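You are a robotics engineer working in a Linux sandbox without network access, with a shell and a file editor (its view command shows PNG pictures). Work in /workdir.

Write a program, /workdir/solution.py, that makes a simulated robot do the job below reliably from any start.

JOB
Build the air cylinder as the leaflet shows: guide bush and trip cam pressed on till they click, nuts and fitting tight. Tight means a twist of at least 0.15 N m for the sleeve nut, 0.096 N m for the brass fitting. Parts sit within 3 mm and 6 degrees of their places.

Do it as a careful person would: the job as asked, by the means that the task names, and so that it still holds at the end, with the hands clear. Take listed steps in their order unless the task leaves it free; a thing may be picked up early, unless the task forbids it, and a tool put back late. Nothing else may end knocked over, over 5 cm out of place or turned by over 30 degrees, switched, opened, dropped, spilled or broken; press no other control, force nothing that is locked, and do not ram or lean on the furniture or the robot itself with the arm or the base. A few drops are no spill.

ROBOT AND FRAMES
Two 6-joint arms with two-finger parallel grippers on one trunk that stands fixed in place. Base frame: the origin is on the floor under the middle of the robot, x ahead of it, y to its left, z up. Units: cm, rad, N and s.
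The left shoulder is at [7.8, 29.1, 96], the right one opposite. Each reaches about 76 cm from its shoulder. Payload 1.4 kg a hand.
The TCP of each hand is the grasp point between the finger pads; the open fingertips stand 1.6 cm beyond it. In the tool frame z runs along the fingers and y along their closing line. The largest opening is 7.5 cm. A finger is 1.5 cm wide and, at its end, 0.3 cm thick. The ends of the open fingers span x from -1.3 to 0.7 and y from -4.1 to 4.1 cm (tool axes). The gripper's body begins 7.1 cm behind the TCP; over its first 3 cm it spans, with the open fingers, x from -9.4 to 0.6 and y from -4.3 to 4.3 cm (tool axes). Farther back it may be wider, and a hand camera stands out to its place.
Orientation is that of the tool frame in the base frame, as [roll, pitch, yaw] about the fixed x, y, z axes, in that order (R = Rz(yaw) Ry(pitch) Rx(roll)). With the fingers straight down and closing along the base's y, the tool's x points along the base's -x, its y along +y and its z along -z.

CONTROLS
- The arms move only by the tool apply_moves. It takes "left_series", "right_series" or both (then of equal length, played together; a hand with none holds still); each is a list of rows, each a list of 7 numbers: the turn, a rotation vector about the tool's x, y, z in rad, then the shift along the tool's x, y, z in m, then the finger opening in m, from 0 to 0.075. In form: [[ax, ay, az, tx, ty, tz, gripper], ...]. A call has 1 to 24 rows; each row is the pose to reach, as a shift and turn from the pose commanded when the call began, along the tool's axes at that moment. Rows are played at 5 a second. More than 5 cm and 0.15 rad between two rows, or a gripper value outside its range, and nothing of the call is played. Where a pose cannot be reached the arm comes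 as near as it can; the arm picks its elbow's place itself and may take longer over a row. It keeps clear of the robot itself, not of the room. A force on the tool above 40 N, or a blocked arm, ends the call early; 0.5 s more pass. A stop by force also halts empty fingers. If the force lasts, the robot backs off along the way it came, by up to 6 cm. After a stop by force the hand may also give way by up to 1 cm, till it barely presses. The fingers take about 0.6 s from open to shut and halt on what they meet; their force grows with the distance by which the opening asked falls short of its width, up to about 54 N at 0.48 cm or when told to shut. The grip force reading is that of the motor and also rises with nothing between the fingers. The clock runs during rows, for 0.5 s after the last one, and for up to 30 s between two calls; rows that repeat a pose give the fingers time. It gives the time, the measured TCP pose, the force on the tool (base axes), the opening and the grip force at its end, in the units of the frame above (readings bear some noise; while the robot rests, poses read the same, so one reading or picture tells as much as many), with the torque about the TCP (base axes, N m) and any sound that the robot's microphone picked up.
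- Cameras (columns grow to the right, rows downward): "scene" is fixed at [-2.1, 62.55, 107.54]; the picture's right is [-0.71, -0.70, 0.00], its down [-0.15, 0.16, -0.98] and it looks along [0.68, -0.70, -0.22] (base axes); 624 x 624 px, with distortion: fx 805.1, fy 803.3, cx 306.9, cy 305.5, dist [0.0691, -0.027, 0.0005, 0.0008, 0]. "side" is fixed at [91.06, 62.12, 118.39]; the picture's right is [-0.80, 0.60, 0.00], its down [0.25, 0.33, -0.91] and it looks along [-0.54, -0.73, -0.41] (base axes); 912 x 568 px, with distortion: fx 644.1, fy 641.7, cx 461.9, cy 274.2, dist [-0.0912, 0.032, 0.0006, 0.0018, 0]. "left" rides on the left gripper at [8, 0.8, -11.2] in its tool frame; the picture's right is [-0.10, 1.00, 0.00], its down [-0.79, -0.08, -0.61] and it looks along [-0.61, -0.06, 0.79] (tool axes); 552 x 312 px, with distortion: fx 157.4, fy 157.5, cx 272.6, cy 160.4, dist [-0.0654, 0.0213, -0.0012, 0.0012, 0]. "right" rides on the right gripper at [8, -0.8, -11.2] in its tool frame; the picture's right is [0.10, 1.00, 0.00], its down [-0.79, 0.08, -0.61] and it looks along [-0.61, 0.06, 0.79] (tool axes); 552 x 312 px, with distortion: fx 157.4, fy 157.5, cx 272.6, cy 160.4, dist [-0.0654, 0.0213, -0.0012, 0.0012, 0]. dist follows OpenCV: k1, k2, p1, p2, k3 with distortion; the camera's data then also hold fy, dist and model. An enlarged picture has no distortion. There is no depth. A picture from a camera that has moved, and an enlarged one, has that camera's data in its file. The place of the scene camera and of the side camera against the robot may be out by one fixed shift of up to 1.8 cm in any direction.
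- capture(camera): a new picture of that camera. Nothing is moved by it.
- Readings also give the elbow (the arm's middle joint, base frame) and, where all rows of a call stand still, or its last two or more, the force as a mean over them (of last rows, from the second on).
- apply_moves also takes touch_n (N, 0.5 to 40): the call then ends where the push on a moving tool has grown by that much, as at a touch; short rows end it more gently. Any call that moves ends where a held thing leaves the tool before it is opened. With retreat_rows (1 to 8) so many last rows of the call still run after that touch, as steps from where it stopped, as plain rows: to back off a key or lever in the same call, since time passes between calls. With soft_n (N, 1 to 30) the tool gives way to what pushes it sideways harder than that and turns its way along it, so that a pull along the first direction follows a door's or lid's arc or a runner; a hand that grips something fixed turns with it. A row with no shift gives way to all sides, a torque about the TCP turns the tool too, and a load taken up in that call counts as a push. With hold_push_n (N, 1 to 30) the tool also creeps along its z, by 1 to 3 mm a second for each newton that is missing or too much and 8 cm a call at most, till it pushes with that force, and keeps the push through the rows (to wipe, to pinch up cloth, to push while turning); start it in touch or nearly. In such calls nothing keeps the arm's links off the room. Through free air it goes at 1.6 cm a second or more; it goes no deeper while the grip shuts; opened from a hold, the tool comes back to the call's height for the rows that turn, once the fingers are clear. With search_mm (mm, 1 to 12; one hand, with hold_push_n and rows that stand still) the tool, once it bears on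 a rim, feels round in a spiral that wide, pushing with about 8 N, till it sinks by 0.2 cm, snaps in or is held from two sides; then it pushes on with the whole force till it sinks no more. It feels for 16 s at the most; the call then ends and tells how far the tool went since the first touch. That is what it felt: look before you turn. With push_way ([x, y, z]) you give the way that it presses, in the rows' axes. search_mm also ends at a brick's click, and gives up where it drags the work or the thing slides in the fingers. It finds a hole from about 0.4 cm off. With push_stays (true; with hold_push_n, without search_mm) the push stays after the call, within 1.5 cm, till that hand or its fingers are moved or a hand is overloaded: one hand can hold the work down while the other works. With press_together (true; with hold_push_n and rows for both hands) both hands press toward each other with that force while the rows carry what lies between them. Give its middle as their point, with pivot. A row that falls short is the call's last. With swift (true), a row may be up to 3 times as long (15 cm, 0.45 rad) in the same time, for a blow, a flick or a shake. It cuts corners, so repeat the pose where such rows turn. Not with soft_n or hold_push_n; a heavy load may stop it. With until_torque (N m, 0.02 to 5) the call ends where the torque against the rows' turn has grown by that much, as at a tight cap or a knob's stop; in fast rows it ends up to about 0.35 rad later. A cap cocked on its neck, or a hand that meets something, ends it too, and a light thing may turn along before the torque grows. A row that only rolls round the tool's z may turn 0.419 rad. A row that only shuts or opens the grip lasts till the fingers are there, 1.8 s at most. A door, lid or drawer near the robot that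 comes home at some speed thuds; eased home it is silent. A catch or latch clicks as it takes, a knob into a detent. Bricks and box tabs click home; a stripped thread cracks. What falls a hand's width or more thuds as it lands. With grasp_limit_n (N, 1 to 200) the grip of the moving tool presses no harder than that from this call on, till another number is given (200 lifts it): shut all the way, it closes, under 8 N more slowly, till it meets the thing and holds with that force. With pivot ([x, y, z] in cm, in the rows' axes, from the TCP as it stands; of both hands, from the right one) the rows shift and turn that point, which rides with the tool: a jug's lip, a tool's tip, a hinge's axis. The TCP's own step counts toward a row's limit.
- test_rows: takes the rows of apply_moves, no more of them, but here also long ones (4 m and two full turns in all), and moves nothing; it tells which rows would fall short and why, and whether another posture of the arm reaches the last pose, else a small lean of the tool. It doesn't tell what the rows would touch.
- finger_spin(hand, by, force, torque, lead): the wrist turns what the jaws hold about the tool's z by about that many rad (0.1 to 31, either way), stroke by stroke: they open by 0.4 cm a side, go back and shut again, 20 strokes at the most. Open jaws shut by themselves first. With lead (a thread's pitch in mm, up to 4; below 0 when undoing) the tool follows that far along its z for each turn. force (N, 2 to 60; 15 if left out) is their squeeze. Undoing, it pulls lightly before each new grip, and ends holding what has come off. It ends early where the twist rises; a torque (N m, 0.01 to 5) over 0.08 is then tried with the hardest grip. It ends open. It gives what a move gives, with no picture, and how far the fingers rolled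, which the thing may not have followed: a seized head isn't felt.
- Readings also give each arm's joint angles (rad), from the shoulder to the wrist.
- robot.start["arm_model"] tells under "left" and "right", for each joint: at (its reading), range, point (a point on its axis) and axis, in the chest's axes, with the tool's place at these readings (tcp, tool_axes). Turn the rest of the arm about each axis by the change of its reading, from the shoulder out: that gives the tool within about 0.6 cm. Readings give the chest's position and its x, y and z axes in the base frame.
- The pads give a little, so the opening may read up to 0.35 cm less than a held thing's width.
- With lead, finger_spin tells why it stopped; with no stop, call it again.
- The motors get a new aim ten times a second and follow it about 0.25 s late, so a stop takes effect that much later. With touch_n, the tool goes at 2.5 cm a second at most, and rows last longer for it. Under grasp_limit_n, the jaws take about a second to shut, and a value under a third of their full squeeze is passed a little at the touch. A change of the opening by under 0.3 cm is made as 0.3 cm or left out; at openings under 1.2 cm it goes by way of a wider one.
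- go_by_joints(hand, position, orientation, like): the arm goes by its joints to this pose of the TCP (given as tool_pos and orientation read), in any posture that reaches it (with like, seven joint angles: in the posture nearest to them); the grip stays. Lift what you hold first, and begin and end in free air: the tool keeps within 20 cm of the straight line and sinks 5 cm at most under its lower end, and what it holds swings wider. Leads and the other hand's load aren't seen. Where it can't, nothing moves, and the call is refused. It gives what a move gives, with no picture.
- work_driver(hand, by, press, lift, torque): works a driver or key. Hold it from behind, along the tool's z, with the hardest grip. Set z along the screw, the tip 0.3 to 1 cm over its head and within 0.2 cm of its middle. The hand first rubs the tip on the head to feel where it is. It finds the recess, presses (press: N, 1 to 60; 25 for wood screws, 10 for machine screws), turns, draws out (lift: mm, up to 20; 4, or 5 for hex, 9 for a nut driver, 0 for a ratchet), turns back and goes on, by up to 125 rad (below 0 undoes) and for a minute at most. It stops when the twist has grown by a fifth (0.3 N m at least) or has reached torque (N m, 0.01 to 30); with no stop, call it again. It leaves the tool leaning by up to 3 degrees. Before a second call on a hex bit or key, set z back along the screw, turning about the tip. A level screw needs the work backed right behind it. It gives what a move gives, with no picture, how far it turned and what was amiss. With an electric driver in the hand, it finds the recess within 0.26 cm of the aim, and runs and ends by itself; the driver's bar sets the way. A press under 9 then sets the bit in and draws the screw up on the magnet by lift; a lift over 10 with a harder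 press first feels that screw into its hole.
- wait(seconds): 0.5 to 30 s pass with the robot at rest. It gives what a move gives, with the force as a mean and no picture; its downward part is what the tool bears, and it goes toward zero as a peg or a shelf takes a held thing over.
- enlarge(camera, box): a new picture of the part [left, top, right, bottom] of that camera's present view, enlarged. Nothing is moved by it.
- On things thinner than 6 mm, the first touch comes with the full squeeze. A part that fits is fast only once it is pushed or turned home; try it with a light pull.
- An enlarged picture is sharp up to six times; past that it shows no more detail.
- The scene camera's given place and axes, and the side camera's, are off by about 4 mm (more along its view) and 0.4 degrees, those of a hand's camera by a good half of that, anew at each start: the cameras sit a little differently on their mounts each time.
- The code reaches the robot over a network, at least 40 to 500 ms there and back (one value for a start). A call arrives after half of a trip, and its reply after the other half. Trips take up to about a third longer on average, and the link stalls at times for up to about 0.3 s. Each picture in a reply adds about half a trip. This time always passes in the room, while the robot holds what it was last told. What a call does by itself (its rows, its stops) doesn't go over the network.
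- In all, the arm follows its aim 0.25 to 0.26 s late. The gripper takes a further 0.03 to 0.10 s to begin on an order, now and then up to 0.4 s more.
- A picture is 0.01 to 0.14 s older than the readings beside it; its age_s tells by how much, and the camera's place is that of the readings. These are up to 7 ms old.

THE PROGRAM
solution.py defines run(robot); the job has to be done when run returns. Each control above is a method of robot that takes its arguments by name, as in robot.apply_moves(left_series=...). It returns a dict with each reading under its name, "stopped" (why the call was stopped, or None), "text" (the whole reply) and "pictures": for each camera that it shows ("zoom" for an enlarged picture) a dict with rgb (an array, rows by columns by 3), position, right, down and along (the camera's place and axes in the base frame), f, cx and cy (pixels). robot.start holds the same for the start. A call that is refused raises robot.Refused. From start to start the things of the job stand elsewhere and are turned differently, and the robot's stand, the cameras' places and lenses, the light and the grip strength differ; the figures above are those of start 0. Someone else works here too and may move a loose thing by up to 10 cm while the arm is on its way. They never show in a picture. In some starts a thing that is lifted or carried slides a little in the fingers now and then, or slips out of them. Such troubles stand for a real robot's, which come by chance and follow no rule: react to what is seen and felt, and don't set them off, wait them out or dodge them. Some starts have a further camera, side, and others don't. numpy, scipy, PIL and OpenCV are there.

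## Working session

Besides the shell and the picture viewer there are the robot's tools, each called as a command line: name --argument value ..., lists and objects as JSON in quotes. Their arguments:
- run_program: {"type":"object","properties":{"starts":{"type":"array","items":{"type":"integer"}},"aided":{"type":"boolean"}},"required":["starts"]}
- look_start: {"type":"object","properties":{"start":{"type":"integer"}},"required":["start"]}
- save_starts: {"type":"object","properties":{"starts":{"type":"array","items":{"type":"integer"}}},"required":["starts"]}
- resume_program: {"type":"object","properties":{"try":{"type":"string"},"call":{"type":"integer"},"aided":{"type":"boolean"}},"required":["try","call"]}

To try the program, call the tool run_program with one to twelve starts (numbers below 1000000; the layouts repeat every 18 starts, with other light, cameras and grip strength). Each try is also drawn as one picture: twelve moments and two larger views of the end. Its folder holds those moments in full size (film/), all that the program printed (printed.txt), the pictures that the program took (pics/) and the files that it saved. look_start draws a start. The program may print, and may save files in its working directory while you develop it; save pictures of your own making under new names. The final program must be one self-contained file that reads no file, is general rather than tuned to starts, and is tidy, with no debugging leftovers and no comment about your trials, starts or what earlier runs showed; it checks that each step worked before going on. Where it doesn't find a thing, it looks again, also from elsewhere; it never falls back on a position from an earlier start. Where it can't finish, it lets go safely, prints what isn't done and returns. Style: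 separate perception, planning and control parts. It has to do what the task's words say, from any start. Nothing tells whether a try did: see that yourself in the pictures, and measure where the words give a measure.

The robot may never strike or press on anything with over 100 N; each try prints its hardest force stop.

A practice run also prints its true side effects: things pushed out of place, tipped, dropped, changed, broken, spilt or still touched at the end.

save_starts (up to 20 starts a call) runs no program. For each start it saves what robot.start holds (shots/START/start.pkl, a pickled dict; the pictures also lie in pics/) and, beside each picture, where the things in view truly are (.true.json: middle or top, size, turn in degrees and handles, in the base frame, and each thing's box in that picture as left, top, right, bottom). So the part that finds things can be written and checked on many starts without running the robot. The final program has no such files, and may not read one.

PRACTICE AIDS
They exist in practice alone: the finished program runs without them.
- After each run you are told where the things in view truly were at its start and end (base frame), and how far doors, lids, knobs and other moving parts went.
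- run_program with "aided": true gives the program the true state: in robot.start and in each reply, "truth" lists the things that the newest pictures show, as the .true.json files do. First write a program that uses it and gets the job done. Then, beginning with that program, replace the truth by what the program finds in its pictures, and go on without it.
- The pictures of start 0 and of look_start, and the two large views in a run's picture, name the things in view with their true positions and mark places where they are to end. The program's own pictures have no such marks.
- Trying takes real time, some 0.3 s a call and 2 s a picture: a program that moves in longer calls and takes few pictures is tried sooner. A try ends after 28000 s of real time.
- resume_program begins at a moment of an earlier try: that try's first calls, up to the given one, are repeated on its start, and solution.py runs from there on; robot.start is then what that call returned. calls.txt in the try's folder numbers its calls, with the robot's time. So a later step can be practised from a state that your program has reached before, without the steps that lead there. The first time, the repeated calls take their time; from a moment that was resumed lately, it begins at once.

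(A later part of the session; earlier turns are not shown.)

```bash
cd /workdir && cat src/62_turning.py src/70_arm.py src/75_eyes.py
```

```text
# =============================================================================================
# Planning: pressing and screwing
# =============================================================================================

def fingertip_hold(kind, pose, height, arms, bodies):
    """The most upright hold on an upright part, with the fingertips' lowest corners at a height by its axis; or None."""
    leans, point = np.radians(np.arange(-40, 66, 5)), Z_AXIS * (height - pose[2, 3])
    _, back, front, _, _ = FINGER_SECTIONS[0]
    corners = [(np.interp(lean, (-0.05, 0.05), (back, front)), 0, FINGERTIP) for lean in leans]
    grips = np.array([frame(point, tool_axes(0, lean)) @ inverse(frame(corner)) for lean, corner in zip(leans, corners)])
    holds = cheapest_holds([Station(kind, frame(pose[:3, 3]), arms, Obstacles(bodies), grips)], 4 * np.abs(leans))[1]
    return holds and holds[0]


def pressing_hold(place, arms, bodies):
    """A hold whose fingertips stand just over a part that rests in its place, or None."""
    return fingertip_hold(place.kind, place.rest, place.rest[2, 3] + place.kind.height / 2 + 0.3, arms, bodies)


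def pinching_hold(spring, arms, bodies):
    """A hold on the end of the spring that stands out of the barrel, whose rim the fingertips will graze; or None."""
    return fingertip_hold(SPRING, shifted(spring.pose, Z_AXIS * 0.2), BARREL_TOP + 0.22, arms, bodies)


def longest_run(flags):
    """The indices of the longest run of true flags round a circle."""
    order = (np.arange(len(flags)) + np.argmin(flags)) % len(flags)
    return max((list(run) for flag, run in itertools.groupby(order, key=flags.__getitem__) if flag), key=len, default=[])


class Stroke:
    """A way to screw a part on: the hold to come and go by, the opening between the grips, and the
    angles about the part's axis, from the hold, at which the tool starts and ends."""

    PLAY, GAP = 0.45, 0.2

    def __init__(self, hold, start, end):
        self.hold, self.start, self.end = hold, start, end
        self.opening = hold.width + 2 * self.PLAY


def best_stroke(place, height, arms, bodies):
    """The longest stroke with a firm grip on a part that stands up to a height above its place, or None."""
    kind, room, (grips, grip_costs) = place.kind, Obstacles(bodies), grips_of(place.kind)
    grips, grip_costs = grips[grip_costs < 0.45], grip_costs[grip_costs < 0.45]
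    seat = Station(kind, place.pose, arms, room, grips, least_rise=height - 0.5)
    entry = Station(kind, shifted(place.pose, Z_AXIS * height), arms, room, grips[:1])
    opening, step, reached = kind.width + 2 * Stroke.PLAY, kind.spins[1], np.isfinite(seat.guesses)
    weights = np.array([1 / (1 + grip_costs + 0.5 * dislike(arm, seat.tools).max(1)) for arm in arms])

    def widened(hold, angle, way):
        for _ in range(3):
            tool = turned(hold.tool, rotation(Z_AXIS * (angle + way * step / 4)), place.pose[:3, 3])
            if all(is_free(hold.arm, shifted(tool, -Z_AXIS * sink), opening, room, Stroke.GAP) for sink in (0, height)):
                angle += way * step / 4
        return angle

    best, best_worth, hopes = None, 0.0, reached.sum(2) * weights
    for choice in zip(*np.unravel_index(np.argsort(-hopes, axis=None), hopes.shape)):
        if hopes[choice] <= best_worth * 1.05:
            break
        arm, tools = arms[choice[0]], seat.tools[choice[1]]
        run = longest_run([flag and is_free(arm, tool, opening, room, Stroke.GAP)
                           for flag, tool in zip(reached[choice], tools)])
        if len(run) > 1 and len(run) * weights[choice] > best_worth:
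            for index in np.argsort(np.abs(np.arange(len(run)) - len(run) / 2)):
                hold = entry.examine(arm, shifted(tools[run[index]], Z_AXIS * height), 0)
                if hold:
                    best, best_worth = (hold, (len(run) - 1 - index) * step, -index * step), len(run) * weights[choice]
                    break
    return best and Stroke(best[0], widened(best[0], best[1], 1), widened(best[0], best[2], -1))


# =============================================================================================
# Control: the arms
# =============================================================================================

class Setback(Exception):
    """A step did not go as planned."""


class Arm:
    """Moves one arm, and knows from its readings where it is.

    read_pose is the tool's pose in the base frame as last read, and angles are those of its links. held
    is the Part in its fingers, held_pose that part's pose in the tool frame, and good_grip tells whether
    it may be put in like that. stop tells why the last move ended early, and shunned lists the poses of
    the tool in which something has failed.
    """

    ROWS_PER_CALL, BACKLASH, STIFFNESS = 22, 0.0018, np.array([255, 255, 185, 14, 14, 14])

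    def __init__(self, rig, side, kit_origin):
        start = rig.robot.start
        self.rig, self.side = rig, side
        self.chain = Chain(start["arm_model"][side], np.array(start["chest position"], float))
        self.kinematics, self.angles = Kinematics(self.chain, kit_origin), np.zeros(6)
        self.take_readings()
        self.command, self.asked_opening, self.trim = self.read_pose, self.opening, np.zeros(6)
        self.mount = self.given_mount = inverse(self.read_pose) @ camera_pose(start["pictures"][side])
        self.body = ArmBody(self.kinematics, np.copysign(0.8, self.chain.base[1]))
        self.held, self.held_pose, self.good_grip = None, np.eye(4), True
        self.stop, self.shunned = "", []

    def reading(self, name):
        return self.rig.readings[f"{self.side}_{name}"]

    def follow(self, pose):
        """Notes that the motors have gone to a pose of the tool. The first link trails its motor by some backlash."""
        angles = self.chain.angles(pose)
        angles[0] += np.clip(self.angles[0] - angles[0], -self.BACKLASH, self.BACKLASH)
        self.read_pose, self.angles = pose, angles

    def take_readings(self):
        self.follow(frame(self.reading("tool_pos"), Rotation.from_euler("xyz", self.reading("orientation")).as_matrix()))

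    @property
    def pose(self):
        return self.kinematics.pose(self.angles)

    @property
    def opening(self):
        return self.reading("grip_width")

    @property
    def load(self):
        return placed(self.held_pose, self.held.kind.clouds) if self.held else []

    def bodies(self):
        return self.body.hand_bodies(self.pose, self.opening) + self.body.limb_bodies(self.angles)

    def play(self, commands, openings=None, **options):
        """Plays commanded poses of the base frame. Tells whether all were played."""
        openings = [self.asked_opening] * len(commands) if openings is None else openings
        for first in range(0, len(commands), self.ROWS_PER_CALL):
            batch, start = list(zip(commands, openings))[first:first + self.ROWS_PER_CALL], self.command
            steps = [(inverse(start) @ command, opening) for command, opening in batch]
            rows = [[*rotation_vector(step[:3, :3]), *step[:3, 3] / 100, min(opening, FULL_OPENING) / 100]
                    for step, opening in steps]
            reply = self.rig.call("apply_moves", **{f"{self.side}_series": np.array(rows).tolist()}, **options)
            for self.command, self.asked_opening in batch:
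                self.follow(self.command)
            self.take_readings()
            self.stop = reply["stopped"] or next((key for key in reply if "out of reach" in key), "")
            if "row's line" in self.stop:
                self.command = min(line_of_poses(start, self.command, 0.02, 0.1),
                                   key=lambda pose: norm(pose[:3, 3] - self.reading("tool_pos")))
            elif self.stop:
                self.command, self.trim = self.read_pose, np.zeros(6)
            self.check_load()
            if self.stop:
                return False
        return True

    def check_load(self):
        part = self.held
        if part and "left the tool" in self.stop:
            self.rig.call("wait", seconds=1.5)
        if part and self.opening < 0.2:
            self.held, part.losses = None, part.losses + 1
            raise Setback(f"the {part.kind.name} slipped out of the fingers")

    def command_for(self, pose):
        angles = self.kinematics.angles(pose)
        if self.chain.leeway(angles) < -0.05:
            raise Setback(f"the {self.side} arm cannot reach there")
        return self.chain.pose(angles + self.trim)

    def sweep(self, corners):
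        """Goes through the corners of a way in joint space, easing in and out of each leg."""
        commands = []
        for a, b in zip(corners, corners[1:]):
            poses = [self.chain.pose(angles) for angles in np.linspace(a, b, 9)]
            steps = np.array([difference(p, q) for p, q in zip(poses, poses[1:])])
            rows = 8 * max(np.linalg.norm(steps[:, :3], axis=1).max() / 4.0,
                           np.linalg.norm(steps[:, 3:], axis=1).max() / 0.135, np.abs(b - a).max() / 8 / 0.2)
            speeds = np.minimum(1, 0.45 * np.minimum(np.arange(1, rows + 3), np.arange(1, rows + 3)[::-1]))
            shares = np.cumsum(speeds) / speeds.sum() if rows > 0.4 else [1.0]
            commands += [self.chain.pose(a + (b - a) * share) for share in shares]
        return self.play(commands)

    def travel(self, goal_angles, obstacles):
        """Takes the arm through free air to a posture."""
        load, width = self.load, self.opening
        corners = PathFinder(lambda angles: obstacles.clearance(self.body.clouds(angles, width, load), 5.0, -1.0),
                             self.chain.low + 0.06, self.chain.high - 0.06, self.angles, goal_angles).path()
        if corners is None:
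            raise Setback(f"no free way for the {self.side} arm")
        self.trim = np.zeros(6)
        if not self.sweep([self.chain.angles(self.command), *corners[1:]]):
            raise Setback(f"the {self.side} arm was stopped on its way")
        lag = difference(self.read_pose, self.command)
        note("travel", self.side, len(corners), "q", self.angles, "lag", lag)
        if norm(lag[:3]) > 0.3 or norm(lag[3:]) > 0.015:
            self.command = self.read_pose

    def commands_through(self, goals, step, turn_step):
        """Commands that take the tool in straight lines through poses of the kit frame."""
        corners = [self.command, *map(self.command_for, goals)]
        return [pose for a, b in zip(corners, corners[1:]) for pose in line_of_poses(a, b, step, turn_step)]

    def glide(self, *goals, step=1.0, turn_step=0.1, **options):
        return self.play(self.commands_through(goals, step, turn_step), **options)

    def settle(self, goal, tolerance, point=(0, 0, 0)):
        """Trims the command till a point of the tool frame is within tolerance (along x, y and z) of
        where it is with the tool at the goal. Each try comes from above, so that the joints' friction
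        acts as it will on the way down."""
        for gain in (0.9, 0.65, 0.5, 0.4, 0.4):
            miss = transform(goal, point) - transform(self.pose, point)
            note("settle", self.side, miss)
            if norm(miss / tolerance) < 1:
                break
            self.trim += self.kinematics.angles(shifted(goal, gain * miss)) - self.kinematics.angles(goal)
            if not self.glide(*(shifted(goal, Z_AXIS * rise) for rise in (0.5, 0.5, 0.25, 0))):
                break

    def bear_down(self, point, forces):
        """Pushes straight down at a point that the hand touches, with one force after the other, until
        a click is heard. Each soft joint is sent as far beyond its angle as its load will bend it back."""
        rest, clicks = self.chain.angles(self.command), self.rig.clicks
        points, axes, _ = self.kinematics.links(self.angles)
        bends, borne = -np.cross(axes, point - points)[:, 2] / 100 / self.STIFFNESS, 0
        for force in forces:
            ramp = [*np.arange(borne, force, 2.0), force, force, force]
            played, borne = self.play([self.chain.pose(rest + bends * push) for push in ramp]), force
            note("bear", force, "F", self.reading("wrist_force"), "T", self.reading("torque"), "at", self.pose[:3, 3], self.rig.clicks, trace_truth(BUSH, frame(point), self), trace_truth(CAM, frame(point), self))
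            if not played or self.rig.clicks > clicks:
                break
        self.play(line_of_poses(self.command, self.chain.pose(rest), 0.7, 0.04))

    def open(self, opening):
        """Sets the opening of the fingers. Tells whether they got that far apart."""
        if abs(opening - self.asked_opening) > 0.05:
            self.play([self.command], [opening])
        return self.opening > opening - 0.45

    def shut(self, squeeze, width, way=(), opening=0.0, **options):
        """Grips, after going a way of commands at an opening. Tells whether the fingers met about a width."""
        self.play([*way, (way or [self.command])[-1]], [opening] * len(way) + [0], grasp_limit_n=squeeze, **options)
        if self.opening > width + 0.15:
            self.play([self.command] * 3, [0] * 3)
        note("grip", "width %.2f of %.2f" % (self.opening, width), "force", self.reading("gripper_force"))
        return -0.5 < self.opening - width < 0.7


class Rig:
    """The robot with its two arms, its latest readings and the number of clicks it has heard."""

    def __init__(self, robot, kit_origin):
        self.robot, self.readings, self.clicks = robot, dict(robot.start), 0
        self.arms = [Arm(self, side, kit_origin) for side in ("left", "right")]

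    def call(self, control, **arguments):
        try:
            reply = getattr(self.robot, control)(**arguments)
        except self.robot.Refused as refusal:
            raise Setback(f"{control} was refused: {refusal}") from refusal
        self.readings.update(reply)
        self.clicks += any(sound in str(reply.get("heard")) for sound in ("snap", "click"))
        trace_call(self, control, arguments, reply)
        return reply

    def other(self, arm):
        return self.arms[1 - self.arms.index(arm)]

    def holder(self):
        return next((arm for arm in self.arms if arm.held), None)


# =============================================================================================
# Control: taking pictures
# =============================================================================================

def box_around(view, points):
    """The smallest sharp enlargement of a view that holds the points."""
    pixels = view.project(points)
    low, high = pixels.min(0), pixels.max(0)
    half = view.size * np.clip(((high - low) / view.size).max(), 1 / 6, 1) / 2
    middle = np.clip((low + high) / 2, half, view.size - half)
    return np.r_[middle - half, middle + half]


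def tiles(view, points, zoom, most):
    """A few enlargements that together hold most of the points that a view shows."""
    pixels = view.project(points[~hidden_by(view.blockers, points, view.eye)])
    pixels, half = pixels[view.shows(pixels)], view.size / zoom / 2
    middles, boxes = np.clip(pixels, half, view.size - half), []
    while len(boxes) < most and len(pixels) > 0.04 * len(points):
        holds = (np.abs(pixels - middles[:, None]) < 0.94 * half).all(2)
        best = int(np.argmax(holds.sum(1)))
        boxes.append(np.r_[middles[best] - half, middles[best] + half])
        pixels = pixels[~holds[best]]
    return boxes


class Eyes:
    """Takes pictures and gives them as views posed in the kit frame."""

    GOOD_SHARE = 0.42
    LANDMARKS = np.vstack([shape.edge_points(Z_AXIS * 50, 2.0)[0] for shape in (PATTERN, FIXTURE)])

    def __init__(self, rig, scene):
        self.rig, self.scene, self.fixed = rig, scene, {}

    def picture(self, camera, box=None):
        """A picture of a camera, or of a box in its view. A hand's picture also tells where the arm has crept to."""
        if box is None:
            picture = self.rig.call("capture", camera=camera)["pictures"][camera]
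        else:
            picture = self.rig.call("enlarge", camera=camera, box=[int(round(edge)) for edge in box])["pictures"]["zoom"]
        for arm in self.rig.arms:
            if arm.side == camera:
                arm.follow(camera_pose(picture) @ inverse(arm.given_mount))
        return picture

    def enlarge(self, view, box):
        return View(view.camera, self.picture(view.camera, box), view.pose, view.blockers)

    def robot_bodies(self):
        return [body for arm in self.rig.arms for body in arm.bodies()]

    def calibrate_mount(self, arm):
        """Finds how the hand's camera sits against the fingers."""
        layout, pictures, openings = View(arm.side, self.rig.robot.start["pictures"][arm.side], arm.mount), [], []
        for opening in (FULL_OPENING, 5.0, 2.0):
            arm.open(opening)
            half = arm.opening / 2 + 1.2
            box = box_around(layout, [(0, side * half, z) for side in (-1, 1) for z in (-2, 2.6)])
            pictures.append(self.picture(arm.side, box))
            openings.append(arm.opening)
        arm.mount = fit_mount(pictures, openings, arm.mount).pose

    def find_pose(self, views, information, doubt, **bodies):
        """Fits the camera of views; where it may be far off, from several first guesses."""
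        guess = views[0].pose
        if doubt > 1.6:
            fits = []
            for shift in ((0, 0, 0), (2, 0, 0), (-2, 0, 0), (0, 2, 0), (0, -2, 0)):
                views[0].pose = shifted(guess, shift)
                aimed = aim_at_mat(views[0], 0.12) if bodies.get("carried") else views[0].pose
                fits.append(fit_camera(views[:1], aimed, information, narrowing(2.0, 0.15), **bodies))
                if sum(fit.share > max(0.55, fits[-1].share - 0.02) for fit in fits) > 1:
                    break
            guess, doubt = max(fits, key=lambda fit: fit.share).pose, 0.4
        fit = fit_camera(views, guess, information, narrowing(max(doubt, 0.3), 0.07), **bodies)
        if fit.share < 0.55:
            loose = fit_camera(views, guess, information / 9, narrowing(max(2 * doubt, 0.7), 0.07), **bodies)
            fit = loose if loose.share > fit.share + 0.05 else fit
        return fit

    def steady_views(self, arm, choose_boxes, blockers):
        """A hand camera's whole picture and the enlargements that choose_boxes(view) asks for, all from one place."""
        for _ in range(2):
            picture, first_pose = self.picture(arm.side), arm.pose
            wide = View(arm.side, picture, first_pose @ arm.mount, blockers)
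            views = [wide] + [self.enlarge(wide, box) for box in choose_boxes(wide)]
            if norm((arm.pose - first_pose)[:3, 3]) < 0.06 or len(views) > 3:
                break
        return views

    def from_hand(self, arm, choose_boxes):
        """Views of a hand's camera, as steady_views gives them. The arm's kinematics learn from them."""
        own = finger_bodies(np.eye(4), arm.opening) + [(PALM, np.eye(4))]
        load = [(arm.held.kind.shape, arm.held_pose)] if arm.held else []
        others = self.rig.other(arm).bodies()
        views = self.steady_views(arm, choose_boxes, others + [(shape, arm.pose @ place) for shape, place in own])

        angles, camera = arm.angles, arm.pose @ arm.mount
        lever = np.eye(6)
        lever[:3, 3:] = -cross_matrix(camera[:3, 3] - arm.pose[:3, 3])
        covariance = lever @ arm.kinematics.uncertainty(angles) @ lever.T
        doubt = 2.5 * Fit(camera, covariance, 0, 0).spread_at(camera[:3, 3] * [1, 1, 0] + 10 * camera[:3, 2] * [1, 1, 0])
        views[0].pose, views[0].blockers = camera, others
        fit = self.find_pose(views, np.linalg.inv(covariance), doubt, **self.scene.landmarks_and_occluders(),
                             carried=[(shape, inverse(arm.mount) @ place) for shape, place in own + load])
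        note("hand", arm.side, "doubt %.2f share %.2f found %d" % (doubt, fit.share, fit.found), difference(fit.pose, camera))
        if fit.share > self.GOOD_SHARE and fit.found > 40:
            back = np.linalg.inv(lever)
            arm.kinematics.learn(angles, fit.pose @ inverse(arm.mount), back @ fit.covariance @ back.T)
        tool = arm.pose
        for view in views:
            view.pose, view.blockers = tool @ arm.mount, others + [(shape, tool @ place) for shape, place in own]
        return views

    def overview(self, camera, kit_origin, area):
        """A fixed camera's views of an area; none while its pose cannot be found from them."""
        picture, known = self.picture(camera), self.fixed.get(camera)
        given = shifted(camera_pose(picture), -kit_origin)
        wide = View(camera, picture, known.pose if known else given, self.robot_bodies())
        views = [wide] + [self.enlarge(wide, box) for box in tiles(wide, area, 2.2, 3)]
        if not known:
            fit = self.find_pose(views, stiffness(2.5, 0.01), 3.0)
            note("fixed", camera, "share %.2f found %d" % (fit.share, fit.found), difference(fit.pose, given))
            if fit.share < self.GOOD_SHARE or fit.found < 150:
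                return []
            for view in views:
                view.pose = fit.pose
            self.fixed[camera] = wide
        return views

    def from_fixed(self, points):
        """Enlarged views of points from those fixed cameras that see some of them."""
        views, blockers = [], self.robot_bodies()
        for wide in self.fixed.values():
            wide.blockers = blockers
            if (wide.shows(wide.project(points)) & ~hidden_by(blockers, points, wide.eye)).mean() > 0.15:
                views.append(self.enlarge(wide, box_around(wide, points)))
        return views

    def on(self, arm, points):
        """Views of points, from an arm's hand and from the fixed cameras. High over the mat, the hand's camera
        also takes a closer look at the fixture, to be sure of its own place."""
        def choose_boxes(wide):
            boxes = [box_around(wide, points)] if wide.shows(wide.project(points)).any() else []
            return boxes + tiles(wide, self.LANDMARKS, 3, int(points[:, 2].mean() > 8))

        return self.from_hand(arm, choose_boxes) + self.from_fixed(points)
```

```bash
cd /workdir && cat src/80_survey.py src/85_handling.py
```

```text
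# =============================================================================================
# Control: looking over the table, and at single parts
# =============================================================================================

class Surveyor:
    """Takes the arms about the table, and keeps the scene up to date from their cameras."""

    AREA = grid(np.arange(-24, 22, 2), np.arange(-34, 35, 2))
    COLUMN = grid((-4, 0, 4), (-8, -4, 0, 4), range(2, 20, 3))
    OUTLOOKS = [((-12, 16, 0), (0.35, -0.1, -1)), ((0, 16, 0), (0.1, -0.6, -1)), ((6, 14, 0), (0.7, 0.1, -1))]

    def __init__(self, rig, eyes, scene, kit_origin):
        self.rig, self.eyes, self.scene, self.kit_origin = rig, eyes, scene, kit_origin
        pictures = rig.robot.start["pictures"]
        self.cameras = [camera for camera in pictures if camera not in ("left", "right")]
        places = [np.array(pictures[camera]["position"]) - kit_origin for camera in self.cameras]
        watched = np.vstack([self.AREA[::3], grid(range(-6, 7, 2), range(-6, 7, 2), [15])])
        self.parking = {arm: parking_angles(arm.body, places, watched) for arm in rig.arms}
        table_things = Shape().add_box((-25, 30), (-50, 60), (-1, 15)).add_box((18, 40), (-25, 25), (-1, 28))
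        trunk = Shape().add_box((-8, 17.5), (-45, 45), (78, 88)).add_box((-5, 5), (-5, 5), (80, 160))
        self.unexplored = [(table_things, np.eye(4)), (trunk, frame(-kit_origin))]
        self.uncalibrated, self.random = list(rig.arms), np.random.default_rng(0)

    def obstacles(self, arm):
        return Obstacles([*self.unexplored, (MAT, np.eye(4)), (TABLE, np.eye(4)), *self.scene.bodies(),
                          *self.rig.other(arm).bodies()])

    def go(self, arm, angles, opening=FULL_OPENING):
        """Takes an arm to a posture, with the other one parked; if it is empty, with an opening."""
        self.park(self.rig.other(arm))
        obstacles = self.obstacles(arm)
        if not arm.held and abs(opening - arm.opening) > 0.15:
            if any(obstacles.clearance(arm.body.finger_clouds(arm.pose, width)) < 0.3
                   for width in np.linspace(arm.opening, opening, 6)):
                self.park(arm)
            arm.open(opening)
        arm.travel(angles, obstacles)

    def park(self, arm):
        if np.abs(arm.angles - self.parking[arm]).max() > 0.15:
            arm.travel(self.parking[arm], self.obstacles(arm))

    def look_from(self, arm, points, distance, direction, occluders=()):
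        """Takes a hand's camera to where it sees points along about a direction. Tells whether it could."""
        self.park(self.rig.other(arm))
        angles = viewpoint(arm.body, arm.mount, np.atleast_2d(points), distance, direction, self.obstacles(arm), occluders)
        if angles is not None:
            self.go(arm, angles)
        return angles is not None

    def hand_views(self, arm, again):
        """Views of an arm's half of the table; when they are taken again, from other places and of the cylinder too."""
        mirror, views = np.array([1, np.sign(arm.chain.base[1]), 1]), []
        for target, direction in self.OUTLOOKS:
            shift, turn = self.random.uniform(-1, 1, (2, 3)) * [[4, 4, 0], [0.25, 0.25, 0]] * again
            if self.look_from(arm, target * mirror + shift, 38, direction * mirror + turn):
                if arm in self.uncalibrated:
                    self.eyes.calibrate_mount(arm)
                    self.uncalibrated.remove(arm)
                    arm.open(FULL_OPENING)
                views += self.eyes.from_hand(arm, lambda wide: tiles(wide, self.AREA, 3, 4))
        if again and self.look_from(arm, Z_AXIS * 9, 28, (0.5, -0.6, -0.8) * mirror):
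            views += self.eyes.from_hand(arm, lambda wide: [box_around(wide, self.COLUMN)])
        self.park(arm)
        return views

    def survey(self):
        """Looks over the whole table with all cameras."""
        views = [view for arm in self.rig.arms for view in self.hand_views(arm, again=not self.unexplored)]
        for camera in self.cameras:
            views += self.eyes.overview(camera, self.kit_origin, self.AREA)
        if self.unexplored:
            self.scene.room += find_room(views, self.kit_origin)
            self.unexplored = []
        else:
            views += self.eyes.from_fixed(self.COLUMN)
        trace_survey(self, views)
        self.scene.update(views)


class Inspector:
    """Finds from close by how a part lies, or how it sits in the fingers."""

    def __init__(self, eyes, scene, surveyor):
        self.eyes, self.scene, self.surveyor = eyes, scene, surveyor

    @staticmethod
    def least_merit(part):
        """How clear a part's edges have to be; less so for one that has been hard to find."""
        return max(0.46, 0.58 - 0.04 * part.misses)

    @staticmethod
    def around(kind, poses, slack):
        return np.vstack([transform(pose, kind.corners + slack * unit(kind.corners)) for pose in poses])

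    def look(self, arm, part, poses, shift=0.15, turn=0.06):
        """Looks for a part that should be near one of some poses, and notes where it is. Tells whether it was seen."""
        part.pose = poses[0]
        views = self.eyes.on(arm, self.around(part.kind, poses, 0.6 + 1.5 * shift))
        pose, merit = likeliest(part.kind, poses, views, self.scene.bodies(part), shift, turn)
        note("lying", part.kind.name, "merit %.2f" % merit, difference(pose, poses[0]), trace_truth(part.kind, pose))
        part.inspected = merit > self.least_merit(part)
        part.pose = pose if part.inspected else poses[0]
        return part.inspected

    def look_again(self, arm, part, poses):
        """Looks for a part from elsewhere and in a wider round. If it isn't there, it has to be searched for."""
        way = poses[0][:3, 3] - (arm.pose @ arm.mount)[:3, 3]
        direction = heading(np.arctan2(way[1], way[0]) - np.copysign(0.8, arm.chain.base[1])) * 0.7 - Z_AXIS
        occluders = self.scene.bodies(part)
        arm = next((either for either in (arm, arm.rig.other(arm))
                    if self.surveyor.look_from(either, part.kind.crown(poses[0]), 20, direction, occluders)), arm)
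        if not self.look(arm, part, poses, 0.45, 0.2):
            part.doubted, part.misses = True, part.misses + 1
            raise Setback(f"the {part.kind.name} is not where it should be")

    def see_held(self, arm, place=None, shift=0.25, turn=0.1):
        """Finds how the held part sits in the fingers, and how the guide to a place stands.

        Tells whether the part was made out, or else is hidden.
        """
        part, guide = arm.held, place and self.scene.guide_to(place)
        points = self.around(part.kind, [arm.pose @ arm.held_pose], 0.8)
        if place and points[:, 2].min() > place.mouth - 1:
            points = np.vstack([points, circle_points(2.0, 8) + [*place.pose[:2, 3], place.mouth - 1]])
        views, tool, best, best_merit = self.eyes.on(arm, points), arm.pose, None, -1
        for spreads in (((shift, 0.1, shift), (0.03, turn, 0.03)), ((0.6, 0.2, 0.6), 0.3)):
            fit, merit = refit(part.kind, tool @ arm.held_pose, views, self.scene.bodies(), *spreads, tool[:3, :3])
            note("held", part.kind.name, "merit %.2f n %d" % (merit, fit.expected), difference(inverse(tool) @ fit.pose, arm.held_pose), trace_truth(part.kind, fit.pose))
            if merit > best_merit + 0.15:
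                best, best_merit = fit.pose, merit
            if not 0 < merit < 0.8:
                break
        if best_merit < self.least_merit(part):
            return best_merit == 0
        arm.held_pose = inverse(tool) @ best
        if guide:
            fit, merit = refit(guide.kind, guide.pose, views, [*self.scene.bodies(guide), (part.kind.shape, best)], 0.1, 0.015)
            note("guide", guide.kind.name, "merit %.2f n %d" % (merit, fit.expected), difference(fit.pose, guide.pose), trace_truth(guide.kind, fit.pose))
            guide.pose = fit.pose if merit > self.least_merit(guide) else guide.pose
        return True


# =============================================================================================
# Control: taking parts up and setting them down
# =============================================================================================

def carried_along(kind, old, new, free_tilt=0.0):
    """The least rigid motion that takes a part from one pose to one like another; a tilt up to free_tilt is left."""
    turn = rotation_vector(swing(old[:3, 2], new[:3, 2]))
    matrix = rotation(turn * max(0.0, 1 - free_tilt / (norm(turn) + 1e-9)))
    if not kind.round:
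        x, y, _ = new[:3, :3].T @ matrix @ old[:3, 0]
        matrix = rotation(new[:3, 2] * (np.pi / 4 - (np.arctan2(y, x) + np.pi / 4) % (np.pi / 2))) @ matrix
    return shifted(turned(np.eye(4), matrix, old[:3, 3]), new[:3, 3] - old[:3, 3])


class Handler:
    """Takes parts up, and sets them down under the cameras' guidance."""

    TOUCH, DOWN, HOVER, PROBE = 15, 0.25, 0.45, 0.75
    SPOTS = [radius * heading(2 * np.pi * index / count)
             for radius, count in ((0, 1), (0.22, 6), (0.44, 10)) for index in range(count)]

    def __init__(self, scene, surveyor, inspector):
        self.scene, self.surveyor, self.inspector = scene, surveyor, inspector

    def go_over(self, hold):
        self.surveyor.go(hold.arm, hold.arm.kinematics.angles(hold.top), hold.opening)

    @contextlib.contextmanager
    def visit(self, hold):
        """Brings the hand over a hold, and up from it again whatever happens there."""
        arm = hold.arm
        try:
            self.go_over(hold)
            yield arm
        except Setback:
            arm.shunned.append(hold.tool)
            raise
        finally:
            way_up = hold.top[:3, 3] - arm.pose[:3, 3]
            if way_up[2] > 0.3 and norm(way_up[:2]) < 3:
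                if not arm.held and not arm.open(hold.opening):
                    self.free_fingers(hold)
                arm.glide(shifted(arm.pose, Z_AXIS * way_up[2]), step=0.9)

    @staticmethod
    def free_fingers(hold):
        """Takes fingers that have opened against something back to where they have room, or else eases them off it."""
        arm = hold.arm
        arm.glide(shifted(hold.tool, Z_AXIS * max(0.0, arm.pose[2, 3] - hold.tool[2, 3])), step=0.3)
        if not arm.open(hold.opening):
            arm.open(max(arm.opening - 0.3, hold.width + 0.1))

    def see_under(self, hold, part, poses):
        """Finds how a part lies under the hand that is over a hold."""
        if not self.inspector.look(hold.arm, part, poses):
            self.inspector.look_again(hold.arm, part, poses)
            self.go_over(hold)
            self.inspector.look(hold.arm, part, [part.pose])

    def reach(self, hold, tool, tolerance):
        """Takes the open hand from over a hold down to about that hold."""
        arm = hold.arm
        if hold.rise > 3:
            arm.glide(shifted(tool, Z_AXIS * hold.rise))
        arm.glide(shifted(tool, -Z_AXIS * 0.07), step=0.5, touch_n=self.TOUCH)
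        if arm.pose[2, 3] - tool[2, 3] > 0.4:
            raise Setback("the fingers met something on their way down")
        arm.settle(tool, tolerance)

    def grip(self, part, hold):
        """Grips a part from over a hold, unless it lies otherwise than that was planned for. Tells whether it did."""
        arm, kind, planned = hold.arm, part.kind, part.pose
        self.see_under(hold, part, [planned] + [planned @ FLIP] * (kind in (NUT, BUSH, CAM, FITTING)))
        change = carried_along(kind, planned, part.pose)
        if norm(transform(change, hold.tool[:3, 3]) - hold.tool[:3, 3]) > 0.3 or change[:3, :3].trace() < 2.99:
            return False
        change = change @ frame(planned[:3, 3] - hold.station.pose[:3, 3])
        self.reach(hold, change @ hold.tool, (0.12, 0.12, 0.09 if kind.height < 2 else 0.15))
        held_pose = inverse(arm.pose) @ change @ hold.station.pose
        held_pose[1, 3] = (inverse(hold.tool) @ hold.station.pose)[1, 3]
        if not arm.shut(kind.squeeze, hold.width):
            part.doubted = True
            raise Setback(f"the fingers did not close on the {kind.name}")
        arm.held, arm.held_pose, arm.good_grip, part.pose = part, held_pose, True, None
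        return True

    def take(self, part, hold):
        """Takes a part up, if it lies as the hold was planned for. Tells whether it did."""
        with self.visit(hold):
            return self.grip(part, hold)

    def aim(self, hold):
        """The pose of the tool that brings the held part to a station, as the part now sits in the fingers."""
        arm, station = hold.arm, hold.station
        tool = carried_along(station.kind, hold.tool @ arm.held_pose, station.pose, 0.04 / station.kind.height) @ hold.tool
        if not is_free(arm, tool, hold.width, station.room, -0.1, 0.02):
            raise Setback(f"the {station.kind.name} has moved in the fingers")
        return tool

    def deliver(self, hold):
        """Takes the held part to a station, lets it go there and sees where it has come to rest."""
        part, place = hold.arm.held, hold.station.place
        with self.visit(hold) as arm:
            if not any(self.inspector.see_held(arm, place) for _ in range(2)) and place:
                arm.good_grip, part.misses = False, part.misses + 1
                raise Setback(f"the {part.kind.name} cannot be made out in the fingers")
            try:
                (self.insert if place else self.lower)(hold)
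                arm.held = None
                arm.open(hold.opening)
            finally:
                if not arm.held:
                    pose = arm.pose @ arm.held_pose
                    part.pose, part.inspected = place.rest if place else hold.station.pose, False
                    part.insertions += bool(place)
        poses = [pose]
        if place:
            heights = [0, pose[2, 3] - place.rest[2, 3], place.depth]
            poses = [shifted(place.rest, Z_AXIS * height) for index, height in enumerate(heights)
                     if all(abs(height - other) > 0.4 for other in heights[:index])]
        if not self.inspector.look(arm, part, poses, 0.25, 0.1):
            self.inspector.look_again(arm, part, poses)

    def lower(self, hold):
        """Stands the held part on the mat."""
        arm, tool = hold.arm, self.aim(hold)
        arm.glide(shifted(tool, Z_AXIS * 0.3), step=0.5, touch_n=self.TOUCH)
        if not arm.stop:
            arm.settle(shifted(tool, Z_AXIS * 0.3), (0.3, 0.3, 0.15))
            arm.glide(tool)

    def insert(self, hold):
        """Lowers the held part into its place, till it can be let go."""
        arm, place, goal = hold.arm, hold.station.place, hold.station.pose
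        drop = goal[2, 3] - place.rest[2, 3]
        mouth = max(place.depth - drop, 0)
        for attempt in range(3):
            if attempt or hold.rise > mouth + 2.5:
                arm.glide(shifted(self.aim(hold), Z_AXIS * (mouth + 1)), step=0.8)
                self.inspector.see_held(arm, place, 0.15, 0.05)
            if mouth < 0.15:
                arm.glide(self.aim(hold), step=0.5, touch_n=self.TOUCH)
            elif not self.feel_down(hold, mouth):
                continue
            if drop > place.caught:
                self.centre(arm, goal, place)
            self.inspector.see_held(arm, None, 0.1, 0.03)
            pose = arm.pose @ arm.held_pose
            miss = transform(pose, arm.held.kind.foot) - transform(goal, arm.held.kind.foot)
            note("insert", attempt, "miss", miss, "tilt %.2f" % np.arccos(min(1, pose[2, 2])), "F", arm.reading("wrist_force"))
            if miss[2] < max(place.caught - drop, self.DOWN) and norm(miss[:2]) < 0.45 and pose[2, 2] > 0.96:
                return
        arm.good_grip = False
        raise Setback(f"the {place.kind.name} does not go in")

    def feel_down(self, hold, mouth):
        """Takes the held part through a mouth at a height over a hold, and on down. Tells whether it went in."""
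        arm, place, tool = hold.arm, hold.station.place, self.aim(hold)
        entry = shifted(tool, self.scene.guide_offset(place, place.mouth))
        over = shifted(entry, Z_AXIS * (mouth + self.HOVER))
        arm.glide(shifted(over, Z_AXIS * 0.5), shifted(over, Z_AXIS * 0.25), over, step=0.7)
        arm.settle(over, (0.06, 0.06, 0.15), transform(arm.held_pose, place.kind.foot))
        spot = self.peck(arm, entry, mouth, self.SPOTS)
        if spot is not None and mouth > self.PROBE - 0.2:
            low = shifted(tool, spot + self.scene.guide_offset(place, place.mouth - mouth) - Z_AXIS * 0.2 * (place.travel > 0))
            arm.glide(low, step=0.5, touch_n=self.TOUCH)
            if arm.pose[2, 3] - tool[2, 3] > self.DOWN + 0.1:
                way_on = self.peck(arm, low, arm.pose[2, 3] - low[2, 3], self.SPOTS[1:7])
                arm.glide(shifted(low, 0 if way_on is None else way_on), step=0.5, touch_n=self.TOUCH)
        return spot is not None

    def peck(self, arm, tool, level, spots):
        """Lowers the held part past a level over a pose of the tool, at one spot after another round that pose,
        till nothing holds it up. Gives the shift to that spot, or None."""
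        before = []
        for spot in spots:
            at = shifted(tool, spot + Z_AXIS * level)
            high, low = shifted(at, Z_AXIS * self.HOVER), shifted(at, -Z_AXIS * min(self.PROBE, level + 0.3))
            higher = shifted(high, Z_AXIS * 0.25)
            arm.glide(*([*before, higher, high] if spot.any() else []), low, low, step=0.4)
            note("peck", spot[:2], "sunk %.2f" % (at[2, 3] - arm.pose[2, 3]), "off", (arm.pose - at)[:2, 3], "F", arm.reading("wrist_force"), trace_truth(arm.held.kind, arm.pose @ arm.held_pose))
            if at[2, 3] - arm.pose[2, 3] > min(0.37, level / 2):
                return spot
            before = [higher]
        return None

    def centre(self, arm, goal, place):
        """Brings the foot of the held part right over a place, at the height of a goal, to let it fall from there."""
        kind = arm.held.kind
        goal = shifted(goal, self.scene.guide_offset(place, place.rest[2, 3] - kind.height / 2))
        for _ in range(3):
            self.inspector.see_held(arm, None, 0.1, 0.03)
            tool = carried_along(kind, arm.pose @ arm.held_pose, goal, 0.1 / kind.height) @ arm.pose
            foot = transform(arm.held_pose, kind.foot)
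            note("centre", transform(arm.pose, foot) - transform(goal, kind.foot))
            if norm((transform(arm.pose, foot) - transform(goal, kind.foot)) / (0.07, 0.07, 0.25)) < 1:
                break
            arm.settle(shifted(tool, transform(goal, kind.foot) - transform(tool, foot)), (0.05, 0.05, 0.2), foot)

    def reseat(self, part, hold):
        """Lifts a part that has lodged just over its place a little, and lets it fall from the middle."""
        place, lodged = part.place, part.pose
        with self.visit(hold) as arm:
            part.place = None
            if not self.grip(part, hold):
                return
            try:
                arm.glide(shifted(arm.pose, Z_AXIS * 0.5), step=0.3)
                self.centre(arm, frame(lodged[:3, 3] * Z_AXIS + Z_AXIS * 0.25), place)
            finally:
                arm.held, part.pose, part.inspected = None, lodged, False
        if not self.inspector.look(arm, part, [place.rest, lodged]):
            self.inspector.look_again(arm, part, [place.rest, lodged])
```

```bash
cd /workdir && cat src/87_fastening.py src/90_job.py; cat dev/e15.py dev/e12.py dev/ed.py
```

```text
# =============================================================================================
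# Control: pressing and screwing
# =============================================================================================

class Wrench:
    """A hand that screws a part on, stroke by stroke.

    height is how far the part should still be above its place, and turned how far the fingers have
    taken it round.
    """

    def __init__(self, stroke, part):
        self.stroke, self.part, self.arm = stroke, part, stroke.hold.arm
        shift = part.pose[:3, 3] - part.place.pose[:3, 3]
        self.centre = part.place.pose[:3, 3] + np.clip(shift, -0.1, 0.1) * [1, 1, 0]
        self.seated_tool = shifted(stroke.hold.tool, self.centre - stroke.hold.station.pose[:3, 3])
        self.height = float(np.clip(shift[2], 0, part.place.travel))
        self.loose, self.angle, self.turned = self.height > part.place.travel - 0.15, 0.0, 0.0

    def tool(self, angle, push=0.0):
        return turned(shifted(self.seated_tool, Z_AXIS * (self.height - push)), rotation(Z_AXIS * angle), self.centre)

    def arc(self, end, step, push=0.0):
        angles = np.linspace(self.angle, end, int(abs(end - self.angle) / step) + 2)
        return [self.tool(angle, push) for angle in angles[1:-1]] + [self.tool(end)]

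    def measure_angle(self):
        middle = (self.stroke.start + self.stroke.end) / 2
        self.angle = middle + difference(self.arm.pose, self.tool(middle))[5]

    def regrip(self, angle):
        """Opens the fingers, swings to an angle and grips; gently, while the part may still come off its thread."""
        arm, stroke = self.arm, self.stroke
        if self.loose and self.turned < 1.5:
            arm.open(stroke.opening)
            if self.turned:
                arm.glide(*self.arc(angle, 0.1))
                arm.settle(self.tool(angle), (0.12, 0.12, 0.15))
            gripped = arm.shut(20, stroke.hold.width)
        else:
            way = [arm.command, *arm.commands_through(self.arc(angle, 0.25), 3.0, 0.3)]
            gripped = arm.shut(HARDEST, stroke.hold.width, way + way[-1:] * 4, stroke.opening, swift=True)
        self.measure_angle()
        if not gripped:
            raise Setback(f"the fingers did not close on the {self.part.kind.name}")

    def turn(self, start, torque, most=np.inf):
        """Makes one stroke from an angle, of at most so much. Gives its length and whether the torque ended it."""
        self.regrip(start)
        start, push = self.angle, 0.25 if self.loose and self.turned < 4 else 0.12
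        self.arm.glide(*self.arc(max(self.stroke.end, start - most), 0.135, push), turn_step=0.149, until_torque=torque)
        self.measure_angle()
        length, stop = max(0.0, start - self.angle), self.arm.stop
        self.turned, self.height = self.turned + length, max(0.0, self.height - length * PITCH / (2 * np.pi))
        note("turn", "%.2f total %.1f height %.2f" % (length, self.turned, self.height), "limit %.2f" % torque, bool(stop), "off", difference(self.arm.pose, self.tool(self.angle))[:3], "F", self.arm.reading("wrist_force"), "T", self.arm.reading("torque"), trace_truth(self.part.kind, self.part.pose, self.arm))
        if stop and "torque" not in stop and "out of reach" not in stop:
            raise Setback(f"a stroke on the {self.part.kind.name} was stopped")
        return length, "torque" in stop

    def let_go(self):
        self.arm.open(self.stroke.opening)
        self.arm.glide(*self.arc(0.0, 0.135), turn_step=0.149)


class Fastener:
    """Presses and screws home the parts that rest in their places."""

    STRADDLE, SHORT, GUARD_TORQUE, EARLY = 1.5, 0.08, 0.12, 0.45

    def __init__(self, rig, scene, handler, inspector):
        self.rig, self.scene, self.handler, self.inspector = rig, scene, handler, inspector

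    def see_in_place(self, hold, part):
        """Finds a part from over a hold. One that isn't fast yet, and has left its place, is loose again."""
        place = part.place
        poses = [part.pose] + [pose for pose in (place.rest, place.pose) if abs(pose[2, 3] - part.pose[2, 3]) > 0.3]
        if part.fast:
            self.inspector.look(hold.arm, part, poses)
            return
        part.place = None
        self.handler.see_under(hold, part, poses)
        if place.misfit(part.pose) > 2:
            raise Setback(f"the {part.kind.name} has left its place")
        part.place = place

    def press(self, part):
        """Presses a part down, harder and harder, till it clicks."""
        hold, clicks = pressing_hold(part.place, self.rig.arms, self.scene.bodies(part)), self.rig.clicks
        if not hold:
            raise Setback(f"no hand can press the {part.kind.name}")
        with self.handler.visit(hold) as arm:
            self.see_in_place(hold, part)
            tool = shifted(hold.tool, (part.pose - hold.station.pose)[:3, 3])
            top = part.pose[:3, 3] + Z_AXIS * part.kind.height / 2
            self.handler.reach(hold, tool, (0.07, 0.07, 0.15))
            arm.open(self.STRADDLE if part.kind is BUSH else 0.3)
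            arm.glide(shifted(tool, -Z_AXIS * 0.35), step=0.2)
            arm.bear_down(top, (14, 18, 22, 26, 30))
            arm.glide(tool)
            if self.rig.clicks == clicks:
                raise Setback(f"the {part.kind.name} does not click")
        part.pose, part.fast = part.place.pose, True
        self.see_in_place(hold, part)

    @contextlib.contextmanager
    def wrench_on(self, part):
        """Puts a hand round a threaded part; afterwards takes it off and sees the part."""
        height = np.clip(part.pose[2, 3] - part.place.pose[2, 3], 0.15, part.place.travel)
        stroke = best_stroke(part.place, height, self.rig.arms, self.scene.bodies(part))
        if not stroke:
            raise Setback(f"no hand can turn the {part.kind.name}")
        note("STROKE", describe(stroke.hold), "%.2f %.2f" % (stroke.start, stroke.end))
        with self.handler.visit(stroke.hold):
            self.see_in_place(stroke.hold, part)
            wrench = Wrench(stroke, part)
            self.handler.reach(stroke.hold, wrench.tool(0.0), (0.1, 0.1, 0.15))
            try:
                yield wrench
            finally:
                wrench.let_go()
                part.pose = shifted(part.place.pose, Z_AXIS * wrench.height)
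        self.see_in_place(stroke.hold, part)

    @staticmethod
    def check_height(part, most):
        if part.pose[2, 3] - part.place.pose[2, 3] > most:
            raise Setback(f"the {part.kind.name} has not gone down")
        part.fast = True

    def run_down(self, part):
        """Screws a nut on till it is about to bear, since one that bears alone would tip the cap."""
        with self.wrench_on(part) as wrench:
            early_stops = 0
            while wrench.height > self.SHORT + 0.005 and early_stops < 3:
                length, stopped = wrench.turn(wrench.stroke.start, self.GUARD_TORQUE * (1 + early_stops / 2),
                                              (wrench.height - self.SHORT) * 2 * np.pi / PITCH)
                if stopped and wrench.height < 0.2:
                    break
                early_stops = early_stops + 1 if length < self.EARLY else 0
        self.check_height(part, 0.25)

    def tighten(self, part):
        """Screws a part on till the twist stops two strokes running. Gives how far it went.

        Where no stop comes though the part must be down, the fingers slip first, and less twist is asked.
        """
        with self.wrench_on(part) as wrench:
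            stroke, stops, slipped = wrench.stroke, 0, 0
            enough = (wrench.height / PITCH + 1) * 2 * np.pi
            for _ in range(int(enough / (stroke.start - stroke.end)) + 12):
                start = max(stroke.end + 0.8, (stroke.start + stroke.end) / 2) if stops else stroke.start
                torque = part.place.twist * (2.2, 1.6, 1.15)[min(slipped // 2, 2)]
                length, stopped = wrench.turn(min(start, stroke.start), torque)
                slipped += wrench.turned > enough and not stopped
                stops = stops + 1 if stopped and length < self.EARLY else int(stopped)
                if stops == 2:
                    break
            else:
                raise Setback(f"the {part.kind.name} does not get tight")
        self.check_height(part, 0.17)
        return wrench.turned


# =============================================================================================
# The job
# =============================================================================================

class Job:
    """Builds the cylinder step by step. A step that meets a setback is taken up again from what is then seen."""

    ATTEMPTS, MOVES = 10, 8

    def __init__(self, robot):
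        pictures = robot.start["pictures"]
        kit_origin = find_kit([View(camera, picture, camera_pose(picture)) for camera, picture in pictures.items()])
        self.rig, self.scene = Rig(robot, kit_origin), Scene()
        eyes = Eyes(self.rig, self.scene)
        self.surveyor = Surveyor(self.rig, eyes, self.scene, kit_origin)
        self.inspector = Inspector(eyes, self.scene, self.surveyor)
        self.handler = Handler(self.scene, self.surveyor, self.inspector)
        self.fastener = Fastener(self.rig, self.scene, self.handler, self.inspector)
        self.clicks_before = {}

    def steps(self):
        """What is to be done, in the leaflet's order, as words and an action."""
        steps, nuts = [("look over the table", self.surveyor.survey)], [p for p in PLACES if p.kind is NUT]
        for place in PLACES:
            name = place.kind.name
            if place.twist:
                words, action = f"screw on a {name}", self.screw_on
            elif place.travel:
                words, action = f"press on the {name}", self.press_on
            else:
                words, action = f"put in a {name}", self.seat if place.kind is SPRING else self.put_in
            steps.append((words, functools.partial(action, place)))
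            if place is nuts[-1]:
                steps += [("tighten a sleeve nut", functools.partial(self.tighten, nuts[index]))
                          for index in (3, 0, 1, 2) * 2]
        return steps + [("take the hands clear", self.clear_away)]

    def carry_out(self, action):
        """Takes a step, again and again if need be. Tells whether it worked."""
        for _ in range(self.ATTEMPTS):
            try:
                action()
                return True
            except Setback as setback:
                print(f"Setback: {setback}.")
                note("SETBACK", setback)
        return False

    def loose_part_for(self, place):
        """The loose part that lies nearest to a place. While any part is missing, the table is looked over first."""
        def known():
            return [part for part in self.scene.loose() if part.kind is place.kind and part.pose is not None]

        if self.scene.needs_search() or not known():
            self.surveyor.survey()
        if not known():
            raise Setback(f"no {place.kind.name} is to be seen")
        return min(known(), key=lambda part: norm(part.pose[:3, 3] - place.pose[:3, 3]))

    def is_in(self, part, place, leniency):
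        """Tells whether a loose part is seen to rest in a place, and if so notes that."""
        if place.misfit(part.pose) < leniency and not part.inspected:
            nearer = min(self.rig.arms, key=lambda arm: norm(transform(arm.kinematics.base, arm.chain.base)))
            self.inspector.look_again(nearer, part, [part.pose])
        part.place = place if place.misfit(part.pose) < leniency else None
        note("misfit", part.kind.name, "%.2f" % place.misfit(part.pose), "IN" if part.place else "")
        return part.place is place

    def put_in(self, place):
        """Brings a part to rest in a place, unless one is there. Gives that part."""
        for _ in range(self.MOVES):
            arm = self.rig.holder()
            part = self.scene.part_in(place) or (arm.held if arm else self.loose_part_for(place))
            if part.place or (not arm and self.is_in(part, place, 1 + 0.15 * np.clip(part.insertions - 1, 0, 3))):
                return part
            carriage = Carriage(place, self.rig.arms, self.scene.bodies(part))
            source, target = ((None, carriage.from_hand(arm, arm.good_grip)) if arm
                              else carriage.first_move(part.pose) or (None, None))
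            if not target:
                if not arm and self.is_in(part, place, 1.6):
                    return part
                part.doubted = not arm
                raise Setback(f"no way is found to bring the {part.kind.name} to its place")
            if arm or self.handler.take(part, source):
                self.handler.deliver(target)
        raise Setback(f"the {place.kind.name} is not yet in its place")

    def seat(self, place):
        """Puts in the spring. It may lodge on the boss that is to centre it, and is then set off that."""
        for _ in range(self.MOVES):
            part = self.put_in(place)
            if part.pose[2, 3] - place.pose[2, 3] < 0.25:
                return
            hold = pinching_hold(part, self.rig.arms, self.scene.bodies(part))
            if not hold:
                break
            self.handler.reseat(part, hold)
        raise Setback("the spring has not gone down")

    def press_on(self, place):
        clicks = self.clicks_before.setdefault(place, self.rig.clicks)
        part = self.put_in(place)
        if self.rig.clicks == clicks:
            self.fastener.press(part)

    def screw_on(self, place):
        part = self.put_in(place)
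        (self.fastener.run_down if place.kind is NUT else self.fastener.tighten)(part)

    def tighten(self, place):
        self.fastener.tighten(self.put_in(place))

    def clear_away(self):
        """Sets down what a hand still holds, and parks both arms."""
        arm = self.rig.holder()
        if arm:
            place = next(place for place in PLACES if place.kind is arm.held.kind)
            hold = Carriage(place, self.rig.arms, self.scene.bodies()).from_hand(arm, to_place=False)
            if hold:
                self.handler.deliver(hold)
        for arm in self.rig.arms:
            self.surveyor.park(arm)


def run(robot):
    job = Job(robot)
    steps = job.steps()
    for index, (words, action) in enumerate(steps):
        note("STEP", index, words)
        trace_step(job, index)
        if not job.carry_out(action):
            job.carry_out(job.clear_away)
            left = collections.Counter(words for words, _ in steps[index:-1] or steps[-1:])
            print("Not done:", "; ".join(words + f" ({count} times)" * (count > 1) for words, count in left.items()) + ".")
            return
    print("The cylinder is built.")


_plain_trace_call, _plain_note, _SETBACKS, _plain_run, _plain_centre = trace_call, note, [0], run, Handler.centre
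_INJECT = dict(lodge=0)


def note(*words):
    _plain_note(*words)
    _SETBACKS[0] += words[0] == "SETBACK"


def trace_call(*a):
    _plain_trace_call(*a)
    if _time.time() - _T0 > 9000 or _SETBACKS[0] > 9:
        raise RuntimeError("dev stop")


def _centre(self, arm, goal, place):
    if place.kind is SPRING and _INJECT["lodge"]:
        _INJECT["lodge"] -= 1
        note("INJECT lodge")
        goal = shifted(goal, (0.2, 0.2, 0))
    _plain_centre(self, arm, goal, place)


Handler.centre = _centre


def run(robot):
    o = np.mean([t['centre'] for t in robot.start["truth"] if 'washer' in t['name']], 0) + [12.5, 0, -1.1]
    key = (round(o[0]), round(o[1]))
    _INJECT["lodge"] = int(key in LODGE)
    if key in NOSIDE:
        robot.start["pictures"].pop("side", None)
    note("INJECT", key, _INJECT, list(robot.start["pictures"]))
    _plain_run(robot)


LODGE, NOSIDE = {(59, -14), (44, 1), (49, -4)}, {(54, 6), (44, -14), (49, -14)}


_plain_trace_call, _plain_note, _SETBACKS = trace_call, note, [0]


def note(*words):
    _plain_note(*words)
    _SETBACKS[0] += words[0] == "SETBACK"


def trace_call(*a):
    _plain_trace_call(*a)
    if _time.time() - _T0 > 8000 or _SETBACKS[0] > 11:
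        raise RuntimeError("dev stop")
def sub(p,a,b,n=1):
    p='/workdir/'+p; s=open(p).read(); assert a in s,(p,a); open(p,'w').write(s.replace(a,b) if n==0 else s.replace(a,b,n))
def between(p,a,b,new):
    p='/workdir/'+p; s=open(p).read(); i=s.index(a); j=s.index(b,i+1) if b else len(s); open(p,'w').write(s[:i]+new+s[j:])
```

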